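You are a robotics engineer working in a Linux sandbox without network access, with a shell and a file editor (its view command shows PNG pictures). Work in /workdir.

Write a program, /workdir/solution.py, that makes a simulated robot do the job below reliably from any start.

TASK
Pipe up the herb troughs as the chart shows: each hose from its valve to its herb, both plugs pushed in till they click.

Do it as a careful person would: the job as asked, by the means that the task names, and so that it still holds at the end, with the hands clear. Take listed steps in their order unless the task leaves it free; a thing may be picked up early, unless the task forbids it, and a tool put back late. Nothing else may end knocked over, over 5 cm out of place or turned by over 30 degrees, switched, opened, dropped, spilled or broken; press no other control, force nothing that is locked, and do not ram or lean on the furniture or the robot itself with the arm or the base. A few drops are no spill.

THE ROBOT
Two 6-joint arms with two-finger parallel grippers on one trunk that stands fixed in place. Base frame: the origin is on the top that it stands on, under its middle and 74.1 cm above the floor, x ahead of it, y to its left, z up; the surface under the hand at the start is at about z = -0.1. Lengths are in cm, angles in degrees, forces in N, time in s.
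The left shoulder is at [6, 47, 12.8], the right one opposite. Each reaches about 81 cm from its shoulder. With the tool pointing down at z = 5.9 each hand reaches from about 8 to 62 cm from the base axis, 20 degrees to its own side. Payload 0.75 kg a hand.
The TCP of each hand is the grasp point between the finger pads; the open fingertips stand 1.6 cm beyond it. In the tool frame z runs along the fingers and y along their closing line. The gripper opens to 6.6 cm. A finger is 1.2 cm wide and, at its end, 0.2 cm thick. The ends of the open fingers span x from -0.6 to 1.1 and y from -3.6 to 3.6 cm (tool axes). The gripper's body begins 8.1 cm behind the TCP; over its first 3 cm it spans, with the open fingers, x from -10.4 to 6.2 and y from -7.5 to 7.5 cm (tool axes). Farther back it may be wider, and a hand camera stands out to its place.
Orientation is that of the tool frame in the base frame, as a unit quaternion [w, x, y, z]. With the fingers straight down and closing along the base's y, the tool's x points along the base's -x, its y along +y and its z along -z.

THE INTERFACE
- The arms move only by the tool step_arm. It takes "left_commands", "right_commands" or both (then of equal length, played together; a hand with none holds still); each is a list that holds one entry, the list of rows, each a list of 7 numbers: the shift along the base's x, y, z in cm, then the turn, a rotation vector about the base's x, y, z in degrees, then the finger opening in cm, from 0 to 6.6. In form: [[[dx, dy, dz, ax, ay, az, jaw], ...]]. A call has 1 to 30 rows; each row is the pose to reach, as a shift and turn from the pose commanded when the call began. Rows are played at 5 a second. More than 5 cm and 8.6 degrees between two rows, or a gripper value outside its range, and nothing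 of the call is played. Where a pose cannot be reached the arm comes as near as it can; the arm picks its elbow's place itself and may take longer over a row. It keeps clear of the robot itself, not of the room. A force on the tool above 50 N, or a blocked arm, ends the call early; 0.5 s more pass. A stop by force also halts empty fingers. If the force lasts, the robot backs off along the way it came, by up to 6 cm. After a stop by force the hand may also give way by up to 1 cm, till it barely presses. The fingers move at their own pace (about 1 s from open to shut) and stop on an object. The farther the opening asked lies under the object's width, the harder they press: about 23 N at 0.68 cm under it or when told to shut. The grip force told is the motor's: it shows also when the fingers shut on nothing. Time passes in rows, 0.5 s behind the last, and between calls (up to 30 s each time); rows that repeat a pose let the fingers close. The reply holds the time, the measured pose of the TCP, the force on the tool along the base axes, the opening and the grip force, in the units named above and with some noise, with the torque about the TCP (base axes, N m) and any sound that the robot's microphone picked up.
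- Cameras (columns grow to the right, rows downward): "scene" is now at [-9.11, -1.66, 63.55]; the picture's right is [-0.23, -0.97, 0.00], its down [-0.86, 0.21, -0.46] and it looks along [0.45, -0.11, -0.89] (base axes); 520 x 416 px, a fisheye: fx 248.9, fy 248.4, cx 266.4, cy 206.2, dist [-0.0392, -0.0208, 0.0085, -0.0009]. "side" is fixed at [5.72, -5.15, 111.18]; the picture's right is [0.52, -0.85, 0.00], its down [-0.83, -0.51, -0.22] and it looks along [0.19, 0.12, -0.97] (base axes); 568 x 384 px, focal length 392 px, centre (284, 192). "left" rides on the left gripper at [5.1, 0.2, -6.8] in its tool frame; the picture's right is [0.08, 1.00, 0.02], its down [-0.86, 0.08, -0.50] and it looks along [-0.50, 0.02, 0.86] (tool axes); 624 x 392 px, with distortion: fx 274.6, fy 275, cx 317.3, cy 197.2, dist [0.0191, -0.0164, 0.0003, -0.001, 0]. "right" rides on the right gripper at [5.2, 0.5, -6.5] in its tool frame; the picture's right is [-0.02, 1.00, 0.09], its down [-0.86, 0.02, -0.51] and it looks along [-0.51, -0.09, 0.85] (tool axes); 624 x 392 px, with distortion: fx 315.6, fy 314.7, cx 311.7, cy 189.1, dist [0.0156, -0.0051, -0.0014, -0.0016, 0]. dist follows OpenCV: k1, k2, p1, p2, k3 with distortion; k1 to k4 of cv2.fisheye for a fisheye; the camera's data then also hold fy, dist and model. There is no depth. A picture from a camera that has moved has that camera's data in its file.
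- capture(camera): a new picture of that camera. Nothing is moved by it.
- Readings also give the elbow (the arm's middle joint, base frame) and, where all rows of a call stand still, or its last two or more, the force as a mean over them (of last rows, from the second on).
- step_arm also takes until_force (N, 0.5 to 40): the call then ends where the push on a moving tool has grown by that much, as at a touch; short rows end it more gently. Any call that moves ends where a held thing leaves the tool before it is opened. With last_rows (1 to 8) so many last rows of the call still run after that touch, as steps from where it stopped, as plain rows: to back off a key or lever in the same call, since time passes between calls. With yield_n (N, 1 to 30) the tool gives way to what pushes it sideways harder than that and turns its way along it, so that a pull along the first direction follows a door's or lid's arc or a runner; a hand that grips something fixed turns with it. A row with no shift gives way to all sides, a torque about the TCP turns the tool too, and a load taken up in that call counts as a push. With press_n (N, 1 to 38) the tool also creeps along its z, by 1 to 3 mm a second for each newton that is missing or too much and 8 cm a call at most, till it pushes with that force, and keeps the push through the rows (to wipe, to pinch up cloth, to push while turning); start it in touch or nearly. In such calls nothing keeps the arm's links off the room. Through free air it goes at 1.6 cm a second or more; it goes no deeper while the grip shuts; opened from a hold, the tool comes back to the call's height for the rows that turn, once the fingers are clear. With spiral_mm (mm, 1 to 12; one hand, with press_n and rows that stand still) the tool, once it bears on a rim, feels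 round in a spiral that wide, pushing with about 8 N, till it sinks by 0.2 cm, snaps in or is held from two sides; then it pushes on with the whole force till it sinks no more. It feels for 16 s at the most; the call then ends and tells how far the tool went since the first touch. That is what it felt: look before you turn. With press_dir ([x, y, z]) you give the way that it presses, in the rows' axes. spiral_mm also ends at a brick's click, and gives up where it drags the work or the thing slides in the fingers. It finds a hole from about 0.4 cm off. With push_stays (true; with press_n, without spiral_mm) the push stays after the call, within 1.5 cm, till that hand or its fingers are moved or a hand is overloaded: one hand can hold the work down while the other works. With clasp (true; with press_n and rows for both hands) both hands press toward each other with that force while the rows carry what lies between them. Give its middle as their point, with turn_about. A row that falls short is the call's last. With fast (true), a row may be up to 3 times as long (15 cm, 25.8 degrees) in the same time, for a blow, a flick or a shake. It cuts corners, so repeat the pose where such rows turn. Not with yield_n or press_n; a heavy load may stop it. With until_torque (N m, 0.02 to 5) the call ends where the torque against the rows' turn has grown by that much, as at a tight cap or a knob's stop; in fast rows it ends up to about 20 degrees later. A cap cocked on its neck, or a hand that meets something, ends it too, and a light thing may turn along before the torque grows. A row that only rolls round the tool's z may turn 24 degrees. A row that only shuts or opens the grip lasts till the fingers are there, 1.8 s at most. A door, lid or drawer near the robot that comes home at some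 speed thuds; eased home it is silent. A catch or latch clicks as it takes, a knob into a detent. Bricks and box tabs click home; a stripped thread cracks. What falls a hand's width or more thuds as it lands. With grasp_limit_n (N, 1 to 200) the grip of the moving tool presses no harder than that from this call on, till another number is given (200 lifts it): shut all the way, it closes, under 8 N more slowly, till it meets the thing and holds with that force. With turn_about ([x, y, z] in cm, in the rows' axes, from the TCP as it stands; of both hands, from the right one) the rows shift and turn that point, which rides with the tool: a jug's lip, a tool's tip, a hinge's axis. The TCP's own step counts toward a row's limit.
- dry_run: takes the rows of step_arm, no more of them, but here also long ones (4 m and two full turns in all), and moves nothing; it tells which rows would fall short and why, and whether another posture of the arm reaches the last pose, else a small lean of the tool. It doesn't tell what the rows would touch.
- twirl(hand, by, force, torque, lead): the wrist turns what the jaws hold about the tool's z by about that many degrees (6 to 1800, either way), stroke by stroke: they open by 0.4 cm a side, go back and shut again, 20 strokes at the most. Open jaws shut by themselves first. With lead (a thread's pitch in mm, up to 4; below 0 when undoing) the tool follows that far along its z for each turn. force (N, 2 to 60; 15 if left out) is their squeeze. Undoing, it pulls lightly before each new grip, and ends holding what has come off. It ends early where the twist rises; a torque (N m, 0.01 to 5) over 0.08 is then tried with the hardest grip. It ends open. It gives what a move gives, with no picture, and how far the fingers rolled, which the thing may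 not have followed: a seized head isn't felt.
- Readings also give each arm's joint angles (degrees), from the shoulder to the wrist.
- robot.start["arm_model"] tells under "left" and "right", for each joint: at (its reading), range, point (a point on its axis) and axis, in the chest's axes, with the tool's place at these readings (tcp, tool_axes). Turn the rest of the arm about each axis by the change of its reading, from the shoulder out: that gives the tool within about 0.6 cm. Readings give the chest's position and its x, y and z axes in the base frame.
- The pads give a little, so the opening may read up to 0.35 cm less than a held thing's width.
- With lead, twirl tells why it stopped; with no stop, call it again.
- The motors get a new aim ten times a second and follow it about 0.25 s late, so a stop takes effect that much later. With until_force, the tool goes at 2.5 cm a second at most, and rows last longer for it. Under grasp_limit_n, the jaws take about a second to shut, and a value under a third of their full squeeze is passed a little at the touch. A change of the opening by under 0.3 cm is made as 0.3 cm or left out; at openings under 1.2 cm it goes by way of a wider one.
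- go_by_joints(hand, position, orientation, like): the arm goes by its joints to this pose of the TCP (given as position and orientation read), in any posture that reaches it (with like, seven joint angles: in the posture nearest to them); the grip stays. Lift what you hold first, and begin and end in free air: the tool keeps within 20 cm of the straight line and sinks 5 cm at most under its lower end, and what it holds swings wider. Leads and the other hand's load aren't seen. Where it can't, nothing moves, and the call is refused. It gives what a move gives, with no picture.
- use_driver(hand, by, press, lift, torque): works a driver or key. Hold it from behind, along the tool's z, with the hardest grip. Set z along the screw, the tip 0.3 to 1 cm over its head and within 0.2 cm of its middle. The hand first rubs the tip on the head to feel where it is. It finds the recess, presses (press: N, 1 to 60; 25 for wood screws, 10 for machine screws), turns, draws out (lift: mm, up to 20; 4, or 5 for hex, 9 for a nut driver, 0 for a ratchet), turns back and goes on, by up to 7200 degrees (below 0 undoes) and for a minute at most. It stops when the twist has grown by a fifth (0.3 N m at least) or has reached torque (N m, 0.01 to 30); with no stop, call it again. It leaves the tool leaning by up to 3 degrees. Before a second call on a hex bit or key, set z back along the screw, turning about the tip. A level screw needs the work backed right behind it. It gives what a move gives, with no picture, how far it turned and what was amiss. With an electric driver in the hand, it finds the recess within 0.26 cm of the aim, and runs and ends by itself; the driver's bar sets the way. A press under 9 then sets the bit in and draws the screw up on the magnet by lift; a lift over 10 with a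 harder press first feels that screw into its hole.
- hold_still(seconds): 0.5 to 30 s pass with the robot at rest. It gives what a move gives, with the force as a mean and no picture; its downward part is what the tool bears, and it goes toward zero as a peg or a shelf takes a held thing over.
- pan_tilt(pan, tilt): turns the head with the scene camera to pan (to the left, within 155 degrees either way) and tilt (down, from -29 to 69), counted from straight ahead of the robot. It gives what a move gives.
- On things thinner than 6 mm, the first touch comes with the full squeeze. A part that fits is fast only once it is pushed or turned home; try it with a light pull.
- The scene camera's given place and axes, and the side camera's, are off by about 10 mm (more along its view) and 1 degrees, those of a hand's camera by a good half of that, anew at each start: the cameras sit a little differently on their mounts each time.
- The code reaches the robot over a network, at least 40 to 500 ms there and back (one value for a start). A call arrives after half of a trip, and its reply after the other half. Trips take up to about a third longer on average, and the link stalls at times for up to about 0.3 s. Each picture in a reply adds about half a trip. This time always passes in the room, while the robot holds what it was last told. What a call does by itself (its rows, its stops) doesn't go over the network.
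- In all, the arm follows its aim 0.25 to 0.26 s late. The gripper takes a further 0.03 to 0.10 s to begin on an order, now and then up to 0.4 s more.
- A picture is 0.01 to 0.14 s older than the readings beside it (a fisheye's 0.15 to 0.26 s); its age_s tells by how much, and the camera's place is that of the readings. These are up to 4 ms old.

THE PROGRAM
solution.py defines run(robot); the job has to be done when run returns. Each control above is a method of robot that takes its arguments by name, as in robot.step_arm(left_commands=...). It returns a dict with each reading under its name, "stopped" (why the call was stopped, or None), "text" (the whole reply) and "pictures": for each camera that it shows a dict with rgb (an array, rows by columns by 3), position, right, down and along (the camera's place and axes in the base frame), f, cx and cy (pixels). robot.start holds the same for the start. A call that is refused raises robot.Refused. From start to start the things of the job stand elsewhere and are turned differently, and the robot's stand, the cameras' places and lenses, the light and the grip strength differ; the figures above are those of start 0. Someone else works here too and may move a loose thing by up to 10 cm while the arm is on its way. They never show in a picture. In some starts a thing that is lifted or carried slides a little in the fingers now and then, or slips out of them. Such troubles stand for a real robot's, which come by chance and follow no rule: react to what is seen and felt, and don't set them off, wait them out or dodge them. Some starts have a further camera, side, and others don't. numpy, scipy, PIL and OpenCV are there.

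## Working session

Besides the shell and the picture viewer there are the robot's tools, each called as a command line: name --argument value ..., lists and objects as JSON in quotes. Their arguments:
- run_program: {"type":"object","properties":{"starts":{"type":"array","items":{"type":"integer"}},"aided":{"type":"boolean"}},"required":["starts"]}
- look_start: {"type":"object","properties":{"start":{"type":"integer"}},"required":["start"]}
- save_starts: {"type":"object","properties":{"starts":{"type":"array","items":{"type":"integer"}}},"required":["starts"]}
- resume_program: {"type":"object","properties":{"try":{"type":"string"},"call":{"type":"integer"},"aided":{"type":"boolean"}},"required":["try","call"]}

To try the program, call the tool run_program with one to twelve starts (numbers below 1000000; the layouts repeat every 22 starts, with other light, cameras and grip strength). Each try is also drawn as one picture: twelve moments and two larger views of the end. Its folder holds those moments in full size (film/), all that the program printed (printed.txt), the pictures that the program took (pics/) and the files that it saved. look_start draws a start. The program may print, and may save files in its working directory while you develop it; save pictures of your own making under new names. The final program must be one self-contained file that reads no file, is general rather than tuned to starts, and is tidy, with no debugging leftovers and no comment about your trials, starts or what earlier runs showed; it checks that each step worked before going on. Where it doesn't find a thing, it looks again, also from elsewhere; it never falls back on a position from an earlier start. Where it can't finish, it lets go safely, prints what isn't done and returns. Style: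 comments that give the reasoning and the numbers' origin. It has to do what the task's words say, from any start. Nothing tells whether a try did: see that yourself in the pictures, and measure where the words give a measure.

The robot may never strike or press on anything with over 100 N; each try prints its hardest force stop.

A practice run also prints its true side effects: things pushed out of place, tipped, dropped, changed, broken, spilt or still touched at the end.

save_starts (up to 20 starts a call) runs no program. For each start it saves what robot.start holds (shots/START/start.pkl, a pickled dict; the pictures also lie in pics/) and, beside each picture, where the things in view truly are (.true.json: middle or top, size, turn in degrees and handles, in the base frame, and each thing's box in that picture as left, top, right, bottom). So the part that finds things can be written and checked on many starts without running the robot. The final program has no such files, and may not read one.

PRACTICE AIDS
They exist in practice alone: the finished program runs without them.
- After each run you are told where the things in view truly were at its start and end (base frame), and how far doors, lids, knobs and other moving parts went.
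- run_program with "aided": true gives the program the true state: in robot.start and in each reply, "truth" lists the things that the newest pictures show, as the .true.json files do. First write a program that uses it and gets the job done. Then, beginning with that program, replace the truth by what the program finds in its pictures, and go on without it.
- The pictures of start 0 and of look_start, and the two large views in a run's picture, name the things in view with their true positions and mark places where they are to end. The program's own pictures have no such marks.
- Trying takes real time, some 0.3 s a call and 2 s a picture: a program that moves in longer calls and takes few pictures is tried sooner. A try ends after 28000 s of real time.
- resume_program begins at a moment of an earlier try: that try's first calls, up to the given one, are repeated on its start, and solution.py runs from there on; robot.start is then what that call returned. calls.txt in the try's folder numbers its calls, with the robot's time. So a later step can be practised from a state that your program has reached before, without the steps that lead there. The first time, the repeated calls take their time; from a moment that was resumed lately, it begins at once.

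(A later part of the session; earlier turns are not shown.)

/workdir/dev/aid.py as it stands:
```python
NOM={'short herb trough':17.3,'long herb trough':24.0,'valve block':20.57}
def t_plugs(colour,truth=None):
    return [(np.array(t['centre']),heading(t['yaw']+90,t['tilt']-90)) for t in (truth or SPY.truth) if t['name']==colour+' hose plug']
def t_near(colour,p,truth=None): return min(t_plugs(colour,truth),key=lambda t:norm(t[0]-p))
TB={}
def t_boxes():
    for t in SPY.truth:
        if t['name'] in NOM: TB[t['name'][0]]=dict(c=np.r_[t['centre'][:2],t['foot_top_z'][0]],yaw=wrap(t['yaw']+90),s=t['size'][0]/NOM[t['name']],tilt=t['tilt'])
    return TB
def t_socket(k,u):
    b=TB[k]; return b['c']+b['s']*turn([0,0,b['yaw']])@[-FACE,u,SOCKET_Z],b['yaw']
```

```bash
                if via is not None:
                    return arm.move(*low, via=[*via, above])

    def lay_down(self, arm, end):
        """Puts the held plug on the table, and lets go."""
        with contextlib.suppress(Setback):
            if arm.opening > 0.8 and self.plug.place[2] > self.belief.table + 3.8:
                self.carry_to_free_spot(arm, end)
        with contextlib.suppress(Setback):
            p, rot = arm.pose()
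            low = np.r_[p[:2], min(p[2], self.belief.table + 1.8)], rot
            if arm.opening > 0.8 and self.planner.rate(arm, [low]) < np.inf:
                arm.move(*low, pace=0.5, push=GENTLY)
        self.let_go(arm)

    def hose_grips(self, view):
        """(cost, place, yaw) of the places where the inspected plug's hose lies free."""
        ground = self.open_ground(view)
        path, black = trace_hose(view, ground, self.plug.place, yaw_of(self.plug.way), 12)
        free = ground & ~self.in_the_way(view)
        beside = cuboid(np.linspace(-1.2, 1.2, 7), [-1.6, -1.25, -0.9, -0.6, 0.6, 0.9, 1.25, 1.6], [0])
        grips = []
        for k in range(3, len(path) - 2):
            yaw = yaw_of(path[k - 2] - path[k + 2])
            crowding = 1 - view.sample(free, path[k] + beside @ turn([0, 0, yaw]).T).mean()
            if crowding < 0.12 and black[k - 1:k + 2].min() > 0.5 and black[:k].mean() > 0.5:
                grips.append((60 * crowding + 0.2 * k, path[k], yaw))
        return cheapest(grips)

    def plan_pull(self, view, end):
        """(arm, the hand's pose on the hose, its pose after the pull), or None."""
        def hand(place, yaw, tilt):
            # The fingertips are to touch the table, which is known to about 3 mm.
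            rot = attitude(yaw, tilt)
            return np.r_[place[:2], self.belief.table - 0.15 + 0.6 * abs(rot[2, 0])] - FINGER_END * rot[:, 2], rot

        options = []
        for cost, place, yaw in self.hose_grips(view)[::2]:
            holds = cheapest((self.planner.rate(arm, [backed(*hand(place, yaw + flip, tilt), 7), hand(place, yaw + flip, tilt)])
                              + abs(tilt) / 15 + (arm is not view.arm), arm, flip, tilt)
                             for arm, flip, tilt in itertools.product(self.arms, (0, 180), (0, 20, -20, 40)))
            for (strain, *hold), length, bend in itertools.product(holds[:2], (4, 6, 8, 11, 14), (0, -25, 25, -50, 50, -75, 75)):
                goal = place - length * heading(yaw + bend)
                # The plug trails after the hand.
                trail = yaw_of(self.plug.place - goal)
                spot = goal + norm(self.plug.place - place) * heading(trail) + 0.3 * UP
                passing = self.clutter(np.linspace(place, goal, 6), yaw + bend).mean()
                options.append((cost + strain + self.spot_cost(end, spot[None], trail)[0] + 10 * passing + 0.2 * length
                                + abs(bend) / 40, hold, place, yaw, goal, trail, spot))
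        pulls = []
        for cost, (arm, flip, tilt), place, yaw, goal, trail, spot in cheapest(options)[:150]:
            first, last = hand(place, yaw + flip, tilt), hand(goal, trail + flip, tilt)
            if len(pulls) < 12 and self.planner.rate(arm, [first, *between([first, last], 3, 20)]) < 6:
                pulls.append((cost + 8 * (self.plan(end, spot, trail) is None), arm, first, last))
        return next((pull[1:] for pull in cheapest(pulls)), None)

    def pull_clear(self, arm, end):
        """Draws the inspected plug onto open ground by its hose; tells whether a way was found."""
        at, behind = self.plug.place, self.plug.place - 8 * heading(yaw_of(self.plug.way))
        if not self.aim_camera(arm, np.array([min(at[0], behind[0]), (at[1] + behind[1]) / 2, at[2]]), 0, 0, 26):
            return False
        view = arm.look_wide()
        learn(view, self.plug, met=0.4)
        pull = self.plan_pull(view, end)
        if pull is None:
            return False
        arm, (p0, r0), (p1, r1) = pull
        self.planner.go(self.use(arm), backed(p0, r0, 7))
        arm.settle(*backed(p0, r0, 2))
        arm.move(p0, r0, pace=0.25, push=GENTLY)
        arm.set_jaw(0)
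        try:
            if arm.opening < 0.7:       # else there are two hoses between the fingers
                arm.move(p1 + 0.7 * UP, r1, via=[(p0 + 1.2 * UP, r0), (p1 + 1.2 * UP, r1)], pace=0.3, push=GENTLY)
        finally:
            arm.set_jaw(JAW)
        return True


# ---------------------------------------------------------------------------
# Pushing plugs in, and the job as a whole
# ---------------------------------------------------------------------------
class Job(Handling):
    PATIENCE = 8        # setbacks after which a plug is given up

    def sight_socket(self, arm, end, slip=0.4, shove=0.02):
        """Measures plug and box in one picture. Returns whether the box was made
        out, and the spigot's end from the socket's mouth (in, left, up)."""
        view = arm.look()
        self.check_grip(view, slip)
        self.belief.loosen(end.box.pose, shove * np.array([1, 1, 5]))
        seen = learn(view, end.box, met=0.55, seen=8)
        return seen, (self.plug.world([TIP, 0, 0]) - end.seat(TIP)) @ turn([0, 0, end.box.yaw])

    def line_up(self, arm, end, roll):
        """Brings the spigot to the socket's mouth. The plug hides the socket for the
        last 1.5 cm; there the rest of the box's face guides it. Joints that
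        keep their way are the most exact, so every correction also goes forward."""
        # After a miss, aim a little off: the height is the least certain.
        aside = np.array([(0, 0, 0), (0, 0, 0.17), (0, 0, -0.17), (0, 0.17, 0), (0, -0.17, 0)][end.misses % 5])
        for depths in [(-3.5, -2.3, -1.3, -0.7), (-0.4,)] + 2 * [(-1.7, -1.1, -0.7), (-0.4,)]:
            for depth in depths:
                arm.move(*self.plug_pose(end.seat(depth) + turn([0, 0, end.box.yaw]) @ aside, end.box.yaw, roll), pace=0.4)
                seen, tip = self.sight_socket(arm, end)
                if not (seen or depth > -2 or self.sight_socket(arm, end, shove=0.5)[0]):
                    raise Setback("the socket is not where it was")
            if norm((tip - aside)[1:]) < 0.14:      # the hole catches the spigot from about 2 mm
                break
        if not self.grip_is_sound():
            raise Setback("the plug has slid in the fingers")

    def twist(self, arm, pose, angles, push):
        """Goes to the pose by way of rolls about the plug's axis, pushing along it."""
        lever, axis = arm.pose()[0] - self.plug.place, heading(yaw_of(self.plug.way))
        rolls = [turn(angle * axis) for angle in angles]
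        arm.move(*pose, via=[(pose[0] - lever + roll @ lever, roll @ pose[1]) for roll in rolls], push=push * axis)

    def twist_range(self, arm, end):
        """How far the hand has room to roll either way; 25 degrees are plenty."""
        def is_free(angle):
            roll = turn(angle * heading(end.box.yaw))
            track = arm.chain.follow(arm.q, between([(p, rot), (end.seat() + roll @ (p - self.plug.place), roll @ rot)], 3, 10))
            return arm.chain.allows(track, 6) and self.planner.clearance(arm, track[-1:])[1] > 0

        p, rot = arm.pose()
        return [way * next((angle for angle in (25, 20, 15, 10) if is_free(way * angle)), 6) for way in (1, -1)]

    def enter(self, arm, end):
        """Feeds the spigot into the hole; a slight wobble helps it over the rim."""
        (p, rot), axis = arm.pose(), heading(end.box.yaw)
        start = (self.plug.place - end.seat(0)) @ axis
        for depth in (-0.15, 0.0, 0.15, 0.3):
            self.twist(arm, (p + (depth - start) * axis, rot), (5, -5), max(6 * depth, 0))

    def press_home(self, arm, end, angles):
        """Twists the plug to and fro under a light push until it clicks; tells whether it did.

        A straight push takes about 15 N, and the boxes slide away at 5 to 14 N.
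        Twisted, the plug creeps in at 2 to 6 N, provided that it is not askew. It
        tips in the pads, so its slant shows how far the hand is off the socket's axis.
        """
        (p, rot), yaw = arm.pose(), end.box.yaw
        push, deepest, seat, first_seat = 2.5, -1.0, end.seat(), end.seat()
        for step in range(24):
            if arm.heard_click:
                break
            tip = self.sight_socket(arm, end, slip=1.0, shove=0.1)[1]
            axis, way, shoved = heading(end.box.yaw), self.plug.way, norm(end.seat() - first_seat)
            outside = tip[0] < 0.2 and (step > 4 or shoved > 0.6) or norm(tip[1:]) > 0.5
            if outside or shoved > 2.0 or tip[0] > SEATED - 0.1 and push > 9:
                break
            if (end.seat() - seat) @ axis > 0.2:
                push = max(push - 1, 1.5)
            elif tip[0] < deepest + 0.05:
                push = min(push + 1, 14)
            deepest, seat = max(deepest, tip[0]), end.seat()
            rot, yaw = turn([0, 0, end.box.yaw - yaw]) @ rot, end.box.yaw
            p = p + ((arm.pose()[0] - p) @ axis + 0.05) * axis + 0.9 * (way - (way @ axis) * axis)
            self.twist(arm, (p, rot), angles, push)
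        return arm.heard_click

    def draw_out(self, arm, end, angles):
        """Twists the plug out again, since a plain pull would drag the box along.
        Returns how deep it still is."""
        for _ in range(10):
            (p, rot), axis = arm.pose(), heading(end.box.yaw)
            depth = self.sight_socket(arm, end, slip=1.0, shove=0.1)[1][0]
            if depth < 0.1:
                arm.move(p - 3 * axis, rot, pace=0.3, push=GENTLY)
                return depth - 3
            self.twist(arm, (p - 0.1 * axis, rot), np.clip(angles, -15, 15), -3)
        return depth

    def work_in(self, arm, end):
        """Works the lined-up plug in. Tells whether it is in the socket now, clicked or stuck."""
        angles, depth = self.twist_range(arm, end), 0.0
        arm.heard_click = False
        try:
            if not end.filled:
                self.enter(arm, end)
            # Should a click go unheard, the plug is deep and withstands a pull.
            depth = SEATED if self.press_home(arm, end, angles) else self.draw_out(arm, end, angles)
            end.clicked = depth > SEATED - 0.2
        except Setback as setback:      # leave it, rather than drag the box about by it
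            print(f"{end}: {setback}")
            depth = (self.plug.place - end.seat(0.2)) @ heading(end.box.yaw)
            end.clicked = arm.heard_click
        if end.clicked or depth > 0:
            end.box.filled.add(end.y)
        else:
            end.box.filled.discard(end.y)
        return end.filled

    def leave(self, arm, end, lift):
        """Lets go of a plug in its socket, and backs off without catching its hose."""
        self.let_go(arm)
        (p, rot), axis = arm.pose(), heading(end.box.yaw)
        arm.move(p - 4 * axis + lift * UP, rot, via=[backed(p, rot, 0.6 * lift)], pace=0.4, push=GENTLY)
        if not end.clicked:
            raise Setback("the plug is stuck short of the click")

    def connect(self, arm, end):
        """Carries the held plug to its socket and pushes it home."""
        strain, roll, lift = self.approach(arm, end, self.plug.tilt)
        if strain == np.inf:
            raise Setback("the socket cannot be reached with this grip")
        self.planner.go(arm, self.plug_pose(end.seat(self.STANDOFF) + lift * UP, end.box.yaw, roll))
        self.sight_socket(arm, end, slip=1.5, shove=0.1)
        if not self.grip_is_sound() or abs(pitch_of(self.plug.way)) > 12:
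            raise Setback("the plug has slid in the fingers")
        for _ in range(3):
            self.line_up(arm, end, roll)
            if self.work_in(arm, end):
                return self.leave(arm, end, lift)
            end.misses += 1
        raise Setback("the plug does not go in")

    def reseat(self, end):
        """Takes a new grip on a plug that is in its socket but has not clicked."""
        if self.measure_depth(end) is None:
            return end.box.filled.discard(end.y)
        grip = self.plan(end, end.seat(-2), end.box.yaw)
        if grip is None:
            raise Setback("the socket cannot be reached")
        arm, (_, roll, lift) = grip[0], self.approach(grip[0], end, grip[1])
        self.grip(*grip, roll=roll)
        if not self.work_in(arm, end):
            raise Setback("the plug has to be put in anew")
        self.leave(arm, end, lift)

    def fetch(self, end, place, arm):
        """Brings the plug that was sighted at place to its socket, or else to where it can be taken better."""
        view = place is not None and self.inspect(arm, end.colour, place) or self.search(end)
        crowding, run_up, draw_back = self.way_in(view)
        place, yaw = self.plug.place, yaw_of(self.plug.way)
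        direct = self.plan(end, place, yaw)
        grip = direct or self.any_grip(place, yaw)
        # A hose right across the fingers' place is a crowding of about 1.
        hemmed_in = crowding + 0.1 * run_up * end.setbacks > 0.15
        end.pulled = (grip is None or hemmed_in and not end.pulled) and self.pull_clear(view.arm, end)
        if end.pulled:
            return
        if grip is None:
            raise Setback("the plug cannot be taken as it lies")
        self.grip(*grip, run_up)
        self.lift(grip[0], draw_back)
        if direct:
            self.connect(grip[0], end)
        else:
            self.lay_down(grip[0], end)

    def candidates(self):
        """(cost, end, place, yaw) for the loose plugs in the scene picture, the most promising first."""
        sighted, allowed = [], self.open_ground(self.scene)
        for colour in COLOURS:
            ends = sorted((e for e in self.ends if e.colour == colour and not e.filled), key=lambda e: e.seat()[1])
            plugs = find_plugs(self.scene, colour, allowed, len(ends))
            # The right plug goes to the right socket, so that the hose gets no loop.
            plugs.sort(key=lambda plug: plug[0][1])
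            if len(plugs) == 1:
                ends.sort(key=lambda e: norm(e.seat() - plugs[0][0]))
            sighted += [(end, *plug, ends) for end, plug in zip(ends, plugs)]
        options = []
        for end, place, yaw, ends in sighted:
            # Short carries disturb least, and a hose that is begun gets finished.
            # Before its sockets it hangs in the air, where it bars the way to other plugs.
            hanging = np.array([e.seat(depth) for e in ends for depth in range(-12, 1, 2)])
            barred = sum(ramp(norm((hanging - at)[:, :2]).min(), 6, 2) for other, at, *_ in sighted if other not in ends)
            cost = (norm(end.seat() - place) + 40 * self.clutter(place, yaw) + 25 * len(ends) + 8 * barred
                    + 12 * end.setbacks - 30 * end.pulled)
            options.append((cost, end, place, yaw))
        return cheapest(options)

    def next_step(self, ends):
        """(end, place, arm): best a plug that can go straight in, else any in sight, else one to search for."""
        fewest = min(end.setbacks for end in ends)
        options = [option[1:] for option in self.candidates() if option[1] in ends and option[1].setbacks < fewest + 3]
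        for end, place, yaw in options:
            grip = self.plan(end, place, yaw)
            if grip:
                return end, place, grip[0]
        for end, place, _ in options:
            return end, place, self.nearer_arm(place)
        return min(ends, key=lambda end: end.setbacks), None, None

    def check_plugs(self):
        """Looks whether the plugs are still home: a tug on a hose may have drawn one."""
        for end in sorted((end for end in self.ends if end.clicked), key=lambda end: end.seat(-10)[1]):
            depth = self.measure_depth(end)
            end.clicked = depth is not None and depth > SEATED - 0.3    # it is measured to about 1 mm

    def work(self):
        """Connects plug after plug, until a last look finds nothing more to do."""
        checked = False
        for _ in range(60):
            self.look_over()
            ends = [end for end in self.ends if not end.clicked and end.setbacks < self.PATIENCE]
            if not ends and checked:
                return
            checked = not ends
            if checked:
                self.check_plugs()
                continue
            end, place, arm = next(((end, None, None) for end in ends if end.filled), None) or self.next_step(ends)
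            try:
                if end.filled:
                    self.reseat(end)
                else:
                    self.fetch(end, place, arm)
            except Setback as setback:
                print(f"{end}: {setback}")
                end.setbacks += 1
                if self.plug.arm and end.filled:
                    self.let_go(self.plug.arm)
                elif self.plug.arm:
                    self.lay_down(self.plug.arm, end)


def run(robot):
    job = Job(robot)
    for _ in range(3):
        try:
            if not job.ends:
                job.prepare()
            job.work()
            break
        except (Setback, robot.Refused) as setback:
            print(f"Interrupted: {setback}")
    for arm in job.arms:
        with contextlib.suppress(Setback, robot.Refused):
            if job.plug.arm is arm:
                job.let_go(arm)
            job.park(arm)
    missing = [str(end) for end in job.ends if not end.clicked] if job.ends else ["all plugs"]
    print("Not done: " + ", ".join(missing) if missing else "All hoses are connected.")
E
python3 - <<'E'
import sys; sys.path.insert(0,'/workdir/dev'); from ed import *
sub(10,'import itertools\n','import contextlib\nimport itertools\n')
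sub(10,'JAW_OPEN = 6.6\n','JAW_OPEN, JAW = 6.6, 2.4            # JAW: 5 mm beside the barrel; wider jaws scoop up hoses\nGENTLY = np.zeros(3)                # the push of a move that may touch something\n')
sub(10,'def wrap(angle):','''def cheapest(options):
    """Sorts tuples that begin with a cost, and leaves out the impossible ones."""
    return sorted((option for option in options if option[0] < np.inf), key=lambda option: option[0])


def wrap(angle):''')
span(50,'AWAY =','CARRY =','')
span(50,'def backed(','def grip_pose','''def backed(p, rot, by=4.0):
    """A hand's pose, drawn back along its fingers."""
    return p - by * rot[:, 2], rot


''')
sub(20,"self.heard, self.table_colour = [], None","self.heard_click, self.table_colour = False, None")
sub(20,'''        if reply.get("heard"):
            self.heard.append(str(reply["heard"]))
''','''        self.heard_click |= any(sound in str(reply.get("heard")) for sound in ("snap", "click"))
''')
sub(20,'''    def command(self, poses''','''    def look_wide(self):
        """A picture with the fingers spread, out of the camera's way."""
        self.set_jaw(JAW_OPEN)
        view = self.look()
        self.set_jaw(JAW)
        return view

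    def command(self, poses''')
span(20,'    def settle(','    def set_jaw','''    def settle(self, p, rot):
        """Goes to a pose, and corrects till it is within a millimetre."""
        for _ in range(3):
            at, axes = self.pose()
            if norm(at - p) < 0.1 and norm(turn_of(axes @ rot.T)) < 1.5:
                break
            self.move(p, rot, pace=0.3)

''')
sub(40,'''    def frame(self):
        *place, yaw''','''    @property
    def tilt(self):
        """The tilt of the hand that holds it, when the plug is level."""
        return -self.belief.x[self.pose[4]]

    def frame(self):
        *place, yaw''')
E
dev/build.sh; cd dev; sed -i 's/for st,ro in \[J.best_roll(a,e,t)\]/for st,ro,_ in [J.approach(a,e,t)]/; s/(7,14,21,28,35,42,49,56,63)/(17,22,28,35,42,48)/' o_reach.py; time python3 o_reach.py 0 6 9 17
cat > o_top.py <<'E'
from fake import *; from mont import mont
J=job(0); ims=[]
for s in sys.argv[1:]:
  for r in pickle.load(open(f'/workdir/dev/top{s}.pkl','rb')):
    v=View.__new__(View); v.__dict__.update(r['view']); v.rgb=v.rgb.astype(np.float32); v.belief=J.belief; J.belief.x[J.belief.room]=r['table'],r['size']
    J.belief.x[J.plug.pose]=r['x']; J.plug.colour=r['colour']; J.open_ground=lambda v:r['ground']
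    w=J.way_in(v)
    if w[0]+w[1]<0.05: continue
    im=np.uint8(np.clip(v.rgb[...,::-1]*170,0,255)).copy()
    path,bl=trace_hose(v,r['ground'],J.plug.place,r['yaw'],12)
    for p in v.project(path): cv2.circle(im,tuple(p.round().astype(int)),1,(0,255,255),-1)
    for g in J.hose_grips(v)[:1]: cv2.circle(im,tuple(v.project(g[1]).round().astype(int)),6,(0,255,0),1)
    u=int(np.clip(v.project(J.plug.place)[0],130,494)); ims.append((im[:200,u-130:u+130],r['tag']+' %.2f %.1f %.0f'%w))
mont([i for i,t in ims],'/workdir/view/a.png',6,1.15,[t for i,t in ims])
E
python3 o_top.py 22 24 28 33 35 39
```

```text
0 v(47,-1;-18) l(47,-28;29) s(43,21;-61) (53.9, 2.5)
    rv:1.6/l28/30[12] yv:0.5/l35/20[12] bv:0.1/l35/10[12] wv:0.1/l35/0[12] ov:0.0/r35/0[12] rs:0.4/l28/-10[6] yl:0.3/r28/0[6] bs:0.1/l35/-10[6] wl:0.3/r28/0[6] ol:0.4/r28/0[6]
6 v(52,-0;-5) l(55,-30;-61) s(55,24;-25) (61.6, -2.2)
    rv:0.0/l35/0[12] yv:0.0/l35/0[12] bv:0.2/l35/-10[12] wv:0.1/r35/10[12] ov:0.0/r35/0[12] rs:0.2/l28/0[6] yl:4.7/r35/30[2] bs:0.2/l28/0[6] wl:0.1/r35/10[6] ol:0.0/r35/0[6]
9 l(51,-32;20) v(59,-3;13) s(53,23;9) (62, -1.5)
    rv:0.8/l35/-20[12] yv:0.4/r35/10[12] bv:0.2/r35/10[12] wv:0.2/r35/-10[7] ov:1.0/r35/-20[6] rs:0.0/l35/0[6] yl:0.3/r28/0[6] bs:0.1/l35/10[6] wl:0.2/r28/0[6] ol:0.3/r28/0[6]
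17 l(44,-25;2) s(52,24;-20) v(58,1;-44) (61.2, 3)
    rv:7.1/l22/40[3] yv:1.3/l28/30[5] bv:0.4/l28/10[6] wv:0.1/l35/10[9] ov:0.0/l35/0[12] rs:0.2/l28/0[6] yl:0.1/r35/-10[8] bs:0.2/l28/0[6] wl:0.2/r35/-10[6] ol:0.4/r28/-10[6]
real	0m21.468s
user	0m21.610s
sys	0m0.052s
```

View /workdir/view/a.png

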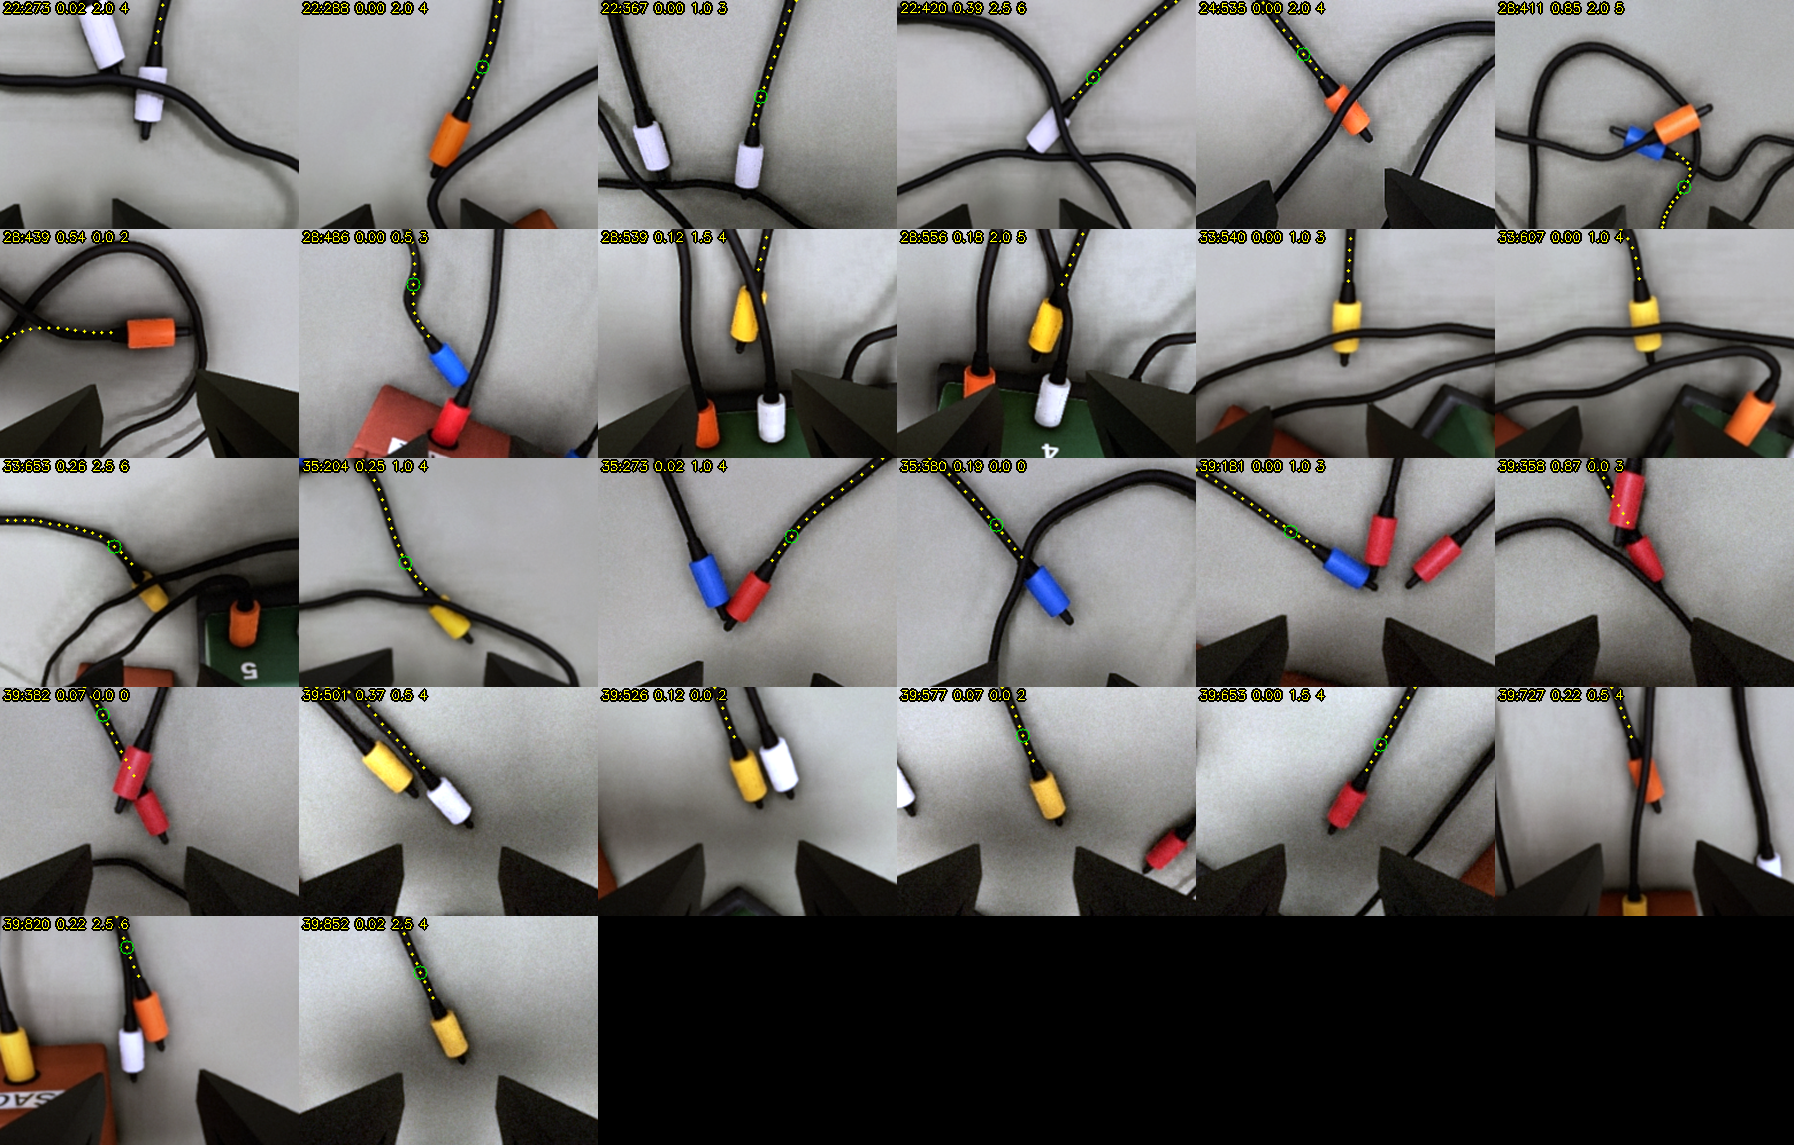

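```bash
cd /workdir && wc -l parts/*.py dev/*.py && cat dev/b.sh dev/build.sh
```

```text
   101 parts/10_base.py
   227 parts/20_arm.py
   347 parts/30_view.py
   336 parts/40_things.py
   135 parts/50_plan.py
   724 parts/60_job.py
    11 dev/aid.py
    10 dev/an1.py
    28 dev/an_col.py
    73 dev/ba.py
    23 dev/base0.py
    56 dev/base1.py
    46 dev/cal_box.py
    39 dev/cal_finger.py
    56 dev/cal_fp.py
    29 dev/calib8.py
    14 dev/cam0.py
    16 dev/collect.py
    17 dev/collect2.py
     7 dev/crop.py
    19 dev/data8.py
    35 dev/devlog.py
     9 dev/ed.py
    23 dev/fake.py
    19 dev/ins.py
    17 dev/lay.py
    17 dev/mont.py
    11 dev/mv.py
    26 dev/o_box.py
    14 dev/o_dry.py
    46 dev/o_ins.py
    12 dev/o_plan.py
    23 dev/o_plugfit.py
     9 dev/o_reach.py
    14 dev/o_top.py
    14 dev/o_trace.py
    10 dev/pic.py
    36 dev/replay.py
     7 dev/scenes.py
  1870 dev/sol.py
    27 dev/stiff.py
    11 dev/sum.py
    18 dev/t_ctl.py
    13 dev/t_dry.py
    15 dev/t_hand.py
    39 dev/t_ins.py
    41 dev/t_ins2.py
    41 dev/t_ins3.py
    53 dev/t_job.py
    18 dev/t_k.py
    37 dev/t_x.py
    16 dev/tr.py
    15 dev/truths.py
    11 dev/x.py
  4881 total
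#!/bin/bash
/workdir/dev/build.sh dev/aid.py dev/t_job.py
#!/bin/bash
cd /workdir; cat parts/*.py > dev/sol.py
if [ -n "$1" ]; then cat dev/sol.py $* dev/devlog.py > solution.py; else cp dev/sol.py solution.py; fi
python3 -m py_compile solution.py
```

```bash
cd /workdir && cat parts/10_*.py parts/20_*.py
```

```text
import contextlib
import itertools

import cv2
import numpy as np
from scipy import ndimage
from scipy.optimize import least_squares, linear_sum_assignment
from scipy.spatial.transform import Rotation

# ---------------------------------------------------------------------------
# Dimensions (cm), measured on rectified pictures of the parts. All parts share
# one size factor of a few percent, which is estimated while surveying.
# ---------------------------------------------------------------------------
BODY_R, BODY_HALF = 0.70, 1.28      # the plug's coloured barrel
SPIGOT_R, TIP = 0.25, 2.275         # TIP: barrel's middle to the spigot's end
SLEEVE_R, SLEEVE_END_R = 0.45, 0.33  # the black sleeve, as long as the spigot
HOSE_R = 0.25
SEATED = 0.9                        # how deep the spigot is when it clicks
SOCKET_Z, LABEL_Z = 4.6, 7.08       # above the table, on all three boxes
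HOLE_R, DISC_R = 0.29, 1.015        # a socket's hole; the black disc round it on a trough
LABEL_HALF = (2.78, 0.73)
FACE = 4.62                         # a box's middle to its front face

UP = np.array([0.0, 0.0, 1.0])
SIGNS = np.array([-1.0, 1.0])
TOOL_DOWN = np.diag([-1.0, 1.0, -1.0])
FINGER_END = 1.6                    # fingertips beyond the TCP
JAW_OPEN, JAW = 6.6, 2.4            # JAW: 5 mm beside the barrel; wider jaws scoop up hoses
GENTLY = np.zeros(3)                # the push of a move that may touch something
COLOURS = ("red", "yellow", "blue", "white", "orange")
CAMERA_ERROR = np.array([0.8, 0.8, 1.3, 1.0, 1.0, 1.0])    # cm and degrees, as the robot's data say


class Setback(Exception):
    """A step did not work; the caller makes the hand safe and tries anew."""


def turn(vector):
    """Rotation matrix of a rotation vector in degrees."""
    return cv2.Rodrigues(np.radians(np.asarray(vector, float)))[0]


def turn_of(matrix):
    return np.degrees(Rotation.from_matrix(matrix).as_rotvec())


def square_up(matrix):
    """The rotation nearest to a matrix of rounded axes."""
    u, _, vt = np.linalg.svd(matrix)
    return u @ vt


def norm(v):
    return np.linalg.norm(v, axis=-1)


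def unit(v):
    return v / (norm(v)[..., None] + 1e-12)


def ramp(value, low, high):
    return np.clip((value - low) / (high - low), 0, 1)


def cheapest(options):
    """Sorts tuples that begin with a cost, and leaves out the impossible ones."""
    return sorted((option for option in options if option[0] < np.inf), key=lambda option: option[0])


def wrap(angle):
    return (angle + 180.0) % 360.0 - 180.0


def heading(yaw, pitch=0.0):
    yaw, pitch = np.radians(yaw), np.radians(pitch)
    return np.array([np.cos(yaw) * np.cos(pitch), np.sin(yaw) * np.cos(pitch), np.sin(pitch)])


def yaw_of(v):
    return np.degrees(np.arctan2(v[1], v[0]))


def pitch_of(v):
    return np.degrees(np.arctan2(v[2], norm(v[:2])))


def attitude(yaw, tilt):
    """Tool axes with the fingers closing across yaw and pointing forward by tilt."""
    return turn([0, 0, yaw]) @ turn([0, -tilt, 0]) @ TOOL_DOWN


def between(poses, cm, degrees):
    """Poses after the first, on straight lines through the others, at most that far apart."""
    steps = []
    for (p0, r0), (p1, r1) in zip(poses, poses[1:]):
        shift, spin = np.subtract(p1, p0), turn_of(r1 @ r0.T)
        n = max(1, int(np.ceil(max(norm(shift) / cm, norm(spin) / degrees))))
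        steps += [(p0 + shift * k / n, turn(spin * k / n) @ r0) for k in range(1, n + 1)]
    return steps


# ---------------------------------------------------------------------------
# The arms
# ---------------------------------------------------------------------------
class Chain:
    """Kinematics of one arm, from the robot's own arm model."""

    JOINTS = [0, 1, 3, 4, 5, 6]     # the model's third entry is a locked joint

    def __init__(self, model, chest):
        self.at = np.array(model["at"])[self.JOINTS]
        self.range = np.array(model["range"])[self.JOINTS]
        self.points = np.array(model["point"])[self.JOINTS] + chest
        self.axes = unit(np.array(model["axis"])[self.JOINTS])
        self.tcp = np.array(model["tcp"]) + chest
        self.tool = square_up(np.array(model["tool_axes"]).T)

    def links(self, q):
        """TCP, tool axes, and each joint's point and axis."""
        rot, shift = np.eye(3), np.zeros(3)
        points, axes = np.empty((6, 3)), np.empty((6, 3))
        for k in range(6):
            points[k], axes[k] = rot @ self.points[k] + shift, rot @ self.axes[k]
            rot = rot @ turn(self.axes[k] * (q[k] - self.at[k]))
            shift = points[k] - rot @ self.points[k]
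        return rot @ self.tcp + shift, rot @ self.tool, points, axes

    def pose(self, q):
        return self.links(q)[:2]

    def solve(self, p, rot, q):
        """Joint angles near q that give the pose, or None if there are none."""
        q = np.array(q, float)
        for _ in range(25):
            tcp, tool, points, axes = self.links(q)
            error = np.r_[p - tcp, np.degrees(cv2.Rodrigues(rot @ tool.T)[0].ravel())]
            if abs(error).max() < 2e-3:
                return q
            jac = np.vstack([np.radians(np.cross(axes, tcp - points).T), axes.T])
            step = np.linalg.solve(jac.T @ jac + 1e-5 * np.eye(6), jac.T @ error)
            q += step * min(1.0, 25.0 / abs(step).max())
        return None

    def follow(self, q, poses):
        """Joint angles for a run of poses that starts near q, or None."""
        track = []
        for p, rot in poses:
            q = self.solve(p, rot, q)
            if q is None:
                return None
            track.append(q)
        return np.array(track)

    def allows(self, track, margin):
        """Whether there is a track, and it keeps so many degrees from the joints' ends."""
        return track is not None and ((track > self.range[:, 0] + margin) & (track < self.range[:, 1] - margin)).all()


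class Friction:
    """Learns by how much each joint's command has to lead the joint.

    A joint only moves once its command leads it by a friction angle, over a
    degree at the shoulder, and it sags with its load by as much again: each is
    a centimetre at the fingers. One Kalman filter per joint fits
    lead = way * (a + b * load) + c * load + d to every move that is made.
    """

    # Starting values (degrees) from stepping each joint to and fro.
    STICK = np.array([0.15, 1.1, 0.4, 0.12, 0.15, 0.05])
    SAG = np.array([0.0, 0.6, 0.5, 0.0, 0.0, 0.0])

    def __init__(self, chain):
        self.chain = chain
        self.state = np.c_[self.STICK, np.zeros(6), self.SAG, np.zeros(6)]
        self.cov = np.array([np.diag(np.square([0.3 * k, 0.3 * k, 0.6, 0.2])) for k in self.STICK])

    def terms(self, q, way):
        _, _, points, axes = self.chain.links(q)
        load = np.cross(axes, points[5] - points)[:, 2] / 50.0    # about 1 at full stretch
        return np.c_[way, way * abs(load), load, np.ones(6)]

    def lead(self, q, way):
        return (self.terms(q, way) * self.state).sum(axis=1)

    def learn(self, q, way, lead, usable, travel):
        for j, h in enumerate(self.terms(q, way)):
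            self.cov[j, 3, 3] += 0.05 ** 2 + (0.01 * travel) ** 2
            if usable[j]:
                gain = self.cov[j] @ h / (h @ self.cov[j] @ h + 0.12 ** 2)
                self.state[j] += gain * np.clip(lead[j] - h @ self.state[j], -1.5, 1.5)
                self.cov[j] -= np.outer(gain, h @ self.cov[j])


class Arm:
    """Moves one soft arm and keeps its latest readings.

    The fingers are up to 1.5 cm and 6 degrees from where the motors say. That is
    modelled as an error in each joint: a fixed part, and a part that wanders
    with the posture. Both are learnt from what the hand's camera sees.
    """

    ROW_CM, ROW_DEG, ROWS = 4.8, 8.3, 30    # within step_arm's 5 cm, 8.6 deg, 30 rows
    STIFFNESS = np.array([270, 270, 270, 90, 90, 40])   # N cm per degree, with the fingers pinned
    WANDER = np.array([0.2, 0.3, 0.3, 0.6, 0.6, 0.6])   # degrees: a few mm each at the fingers

    def __init__(self, robot, name, belief):
        self.robot, self.name, self.belief = robot, name, belief
        self.side = 1 if name == "left" else -1
        self.chain = Chain(robot.start["arm_model"][name], np.array(robot.start["chest position"]))
        self.friction = Friction(self.chain)
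        self.offsets = belief.add(0, [1.0, 0.7, 0.7, 3.0, 3.0, 3.0])
        self.wander = belief.add(0, self.WANDER)
        self.mount = belief.add(0, 0.6 * CAMERA_ERROR)
        self.way = np.zeros(6)      # the way each joint was last turned
        self.heard_click, self.table_colour = False, None
        self.q_read = np.array(robot.start[name + "_joint angles"], float)[Chain.JOINTS]
        self.read(robot.start)
        p, rot = self.aim = self.chain.pose(self.q_read)
        place, axes = camera_pose(robot.start["pictures"][name])
        self.camera = ((place - p) @ rot, rot.T @ axes)     # in the tool's frame
        self.jaw = min(self.opening, JAW_OPEN)

    @property
    def q(self):
        return self.q_read + self.belief.x[self.offsets] + self.belief.x[self.wander]

    def pose(self):
        return self.chain.pose(self.q)

    def read(self, reply):
        w, x, y, z = reply[self.name + "_orientation"]
        self.note_pose(np.array(reply[self.name + "_position"]), Rotation.from_quat([x, y, z, w]).as_matrix(),
                       np.array(reply[self.name + "_joint angles"], float)[Chain.JOINTS])
        self.opening = reply[self.name + "_opening"]
        self.heard_click |= any(sound in str(reply.get("heard")) for sound in ("snap", "click"))

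    def note_pose(self, p, rot, near):
        # The pose is told more finely than the joint angles, so refine them by it.
        q = self.chain.solve(p, rot, near)
        q = near if q is None else q
        self.belief.fade(self.wander, np.exp(-(0.1 + abs(q - self.q_read).max()) / 60), self.WANDER)
        self.q_read = q

    def look(self):
        picture = self.robot.capture(camera=self.name)["pictures"][self.name]
        # The arm may have crept since its last reply; the camera's place tells.
        place, axes = camera_pose(picture)
        rot = axes @ self.camera[1].T
        self.note_pose(place - rot @ self.camera[0], rot, self.q_read)
        view = View(picture, self.belief, self.mount, self)
        if self.table_colour is None:
            self.table_colour = view.table_colour
        Fingers(self).hide(view)
        return view

    def look_wide(self):
        """A picture with the fingers spread, out of the camera's way."""
        self.set_jaw(JAW_OPEN)
        view = self.look()
        self.set_jaw(JAW)
        return view

    def command(self, poses, rest=2):
        """Commands straight lines through the poses (as the motors count), then rests."""
        rows = between([self.aim, *poses], self.ROW_CM, self.ROW_DEG)
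        rows += [(rows or [self.aim])[-1]] * rest
        while rows:
            p0, r0 = self.aim
            # A row's turn counts from the call's start and must stay under half a turn.
            part = list(itertools.takewhile(lambda row: norm(turn_of(row[1] @ r0.T)) < 150, rows[:self.ROWS]))
            rows = rows[len(part):]
            table = [[*map(float, p - p0), *map(float, turn_of(r @ r0.T)), float(self.jaw)] for p, r in part]
            reply = self.robot.step_arm(**{self.name + "_commands": [table]})
            self.read(reply)
            self.aim = part[-1]
            if reply["stopped"]:
                self.aim = self.chain.pose(self.q_read)
                raise Setback(f"the {self.name} arm {reply['stopped']}")
            if any("out of reach" in key for key in reply):
                # The command now stands where the arm got to; how far beyond is not told.
                self.aim = self.chain.pose(self.q_read + self.friction.lead(self.q_read, self.way))
                raise Setback(f"the {self.name} arm fell short of a pose")

    def anchor(self):
        """Sets the commanded pose to a known one: step_arm only takes changes."""
        x, y, z, w = Rotation.from_matrix(self.aim[1]).as_quat()
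        like = np.insert(self.q_read, 2, 0.0)
        self.read(self.robot.go_by_joints(hand=self.name, position=self.aim[0].tolist(),
                                          orientation=[w, x, y, z], like=like.tolist()))

    def move(self, p, rot, via=(), pace=1.0, push=None):
        """Goes to a pose, allowing for the joints' errors and friction.
        push is a force (N) to exert meanwhile. It is None in free air, and only
        such moves tell anything about the friction."""
        start = self.q_read
        track = self.chain.follow(self.q, between([self.pose(), *via, (p, rot)], 3.0 * pace, 6.0 * pace))
        if not self.chain.allows(track, 2):
            raise Setback(f"a pose is out of the {self.name} arm's reach")
        track = track - (self.q - start)
        rows = []
        for before, q in zip([start, *track], track):
            self.way = np.where(abs(q - before) < 0.03, self.way, np.sign(q - before))
            lead = self.friction.lead(q, self.way)
            if push is not None:
                # Just aiming deeper would push away from the shoulder, as the arm is
                # seven times stiffer that way than across; so each joint gets its share.
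                tcp, _, points, joint_axes = self.chain.links(q)
                lead += np.cross(joint_axes, tcp - points) @ push / self.STIFFNESS
            rows.append(self.chain.pose(q + lead))
        self.command(rows)
        if push is None:
            seen = q + lead - self.q_read
            usable = (self.way * (self.q_read - start) > 0.1) | (self.way * (seen - lead) > 0)
            self.friction.learn(self.q_read, self.way, seen, usable, abs(q - start)[:3].max())

    def settle(self, p, rot):
        """Goes to a pose, and corrects till it is within a millimetre."""
        for _ in range(3):
            at, axes = self.pose()
            if norm(at - p) < 0.1 and norm(turn_of(axes @ rot.T)) < 1.5:
                break
            self.move(p, rot, pace=0.3)

    def set_jaw(self, jaw):
        self.jaw = jaw
        self.command([], rest=4)
```

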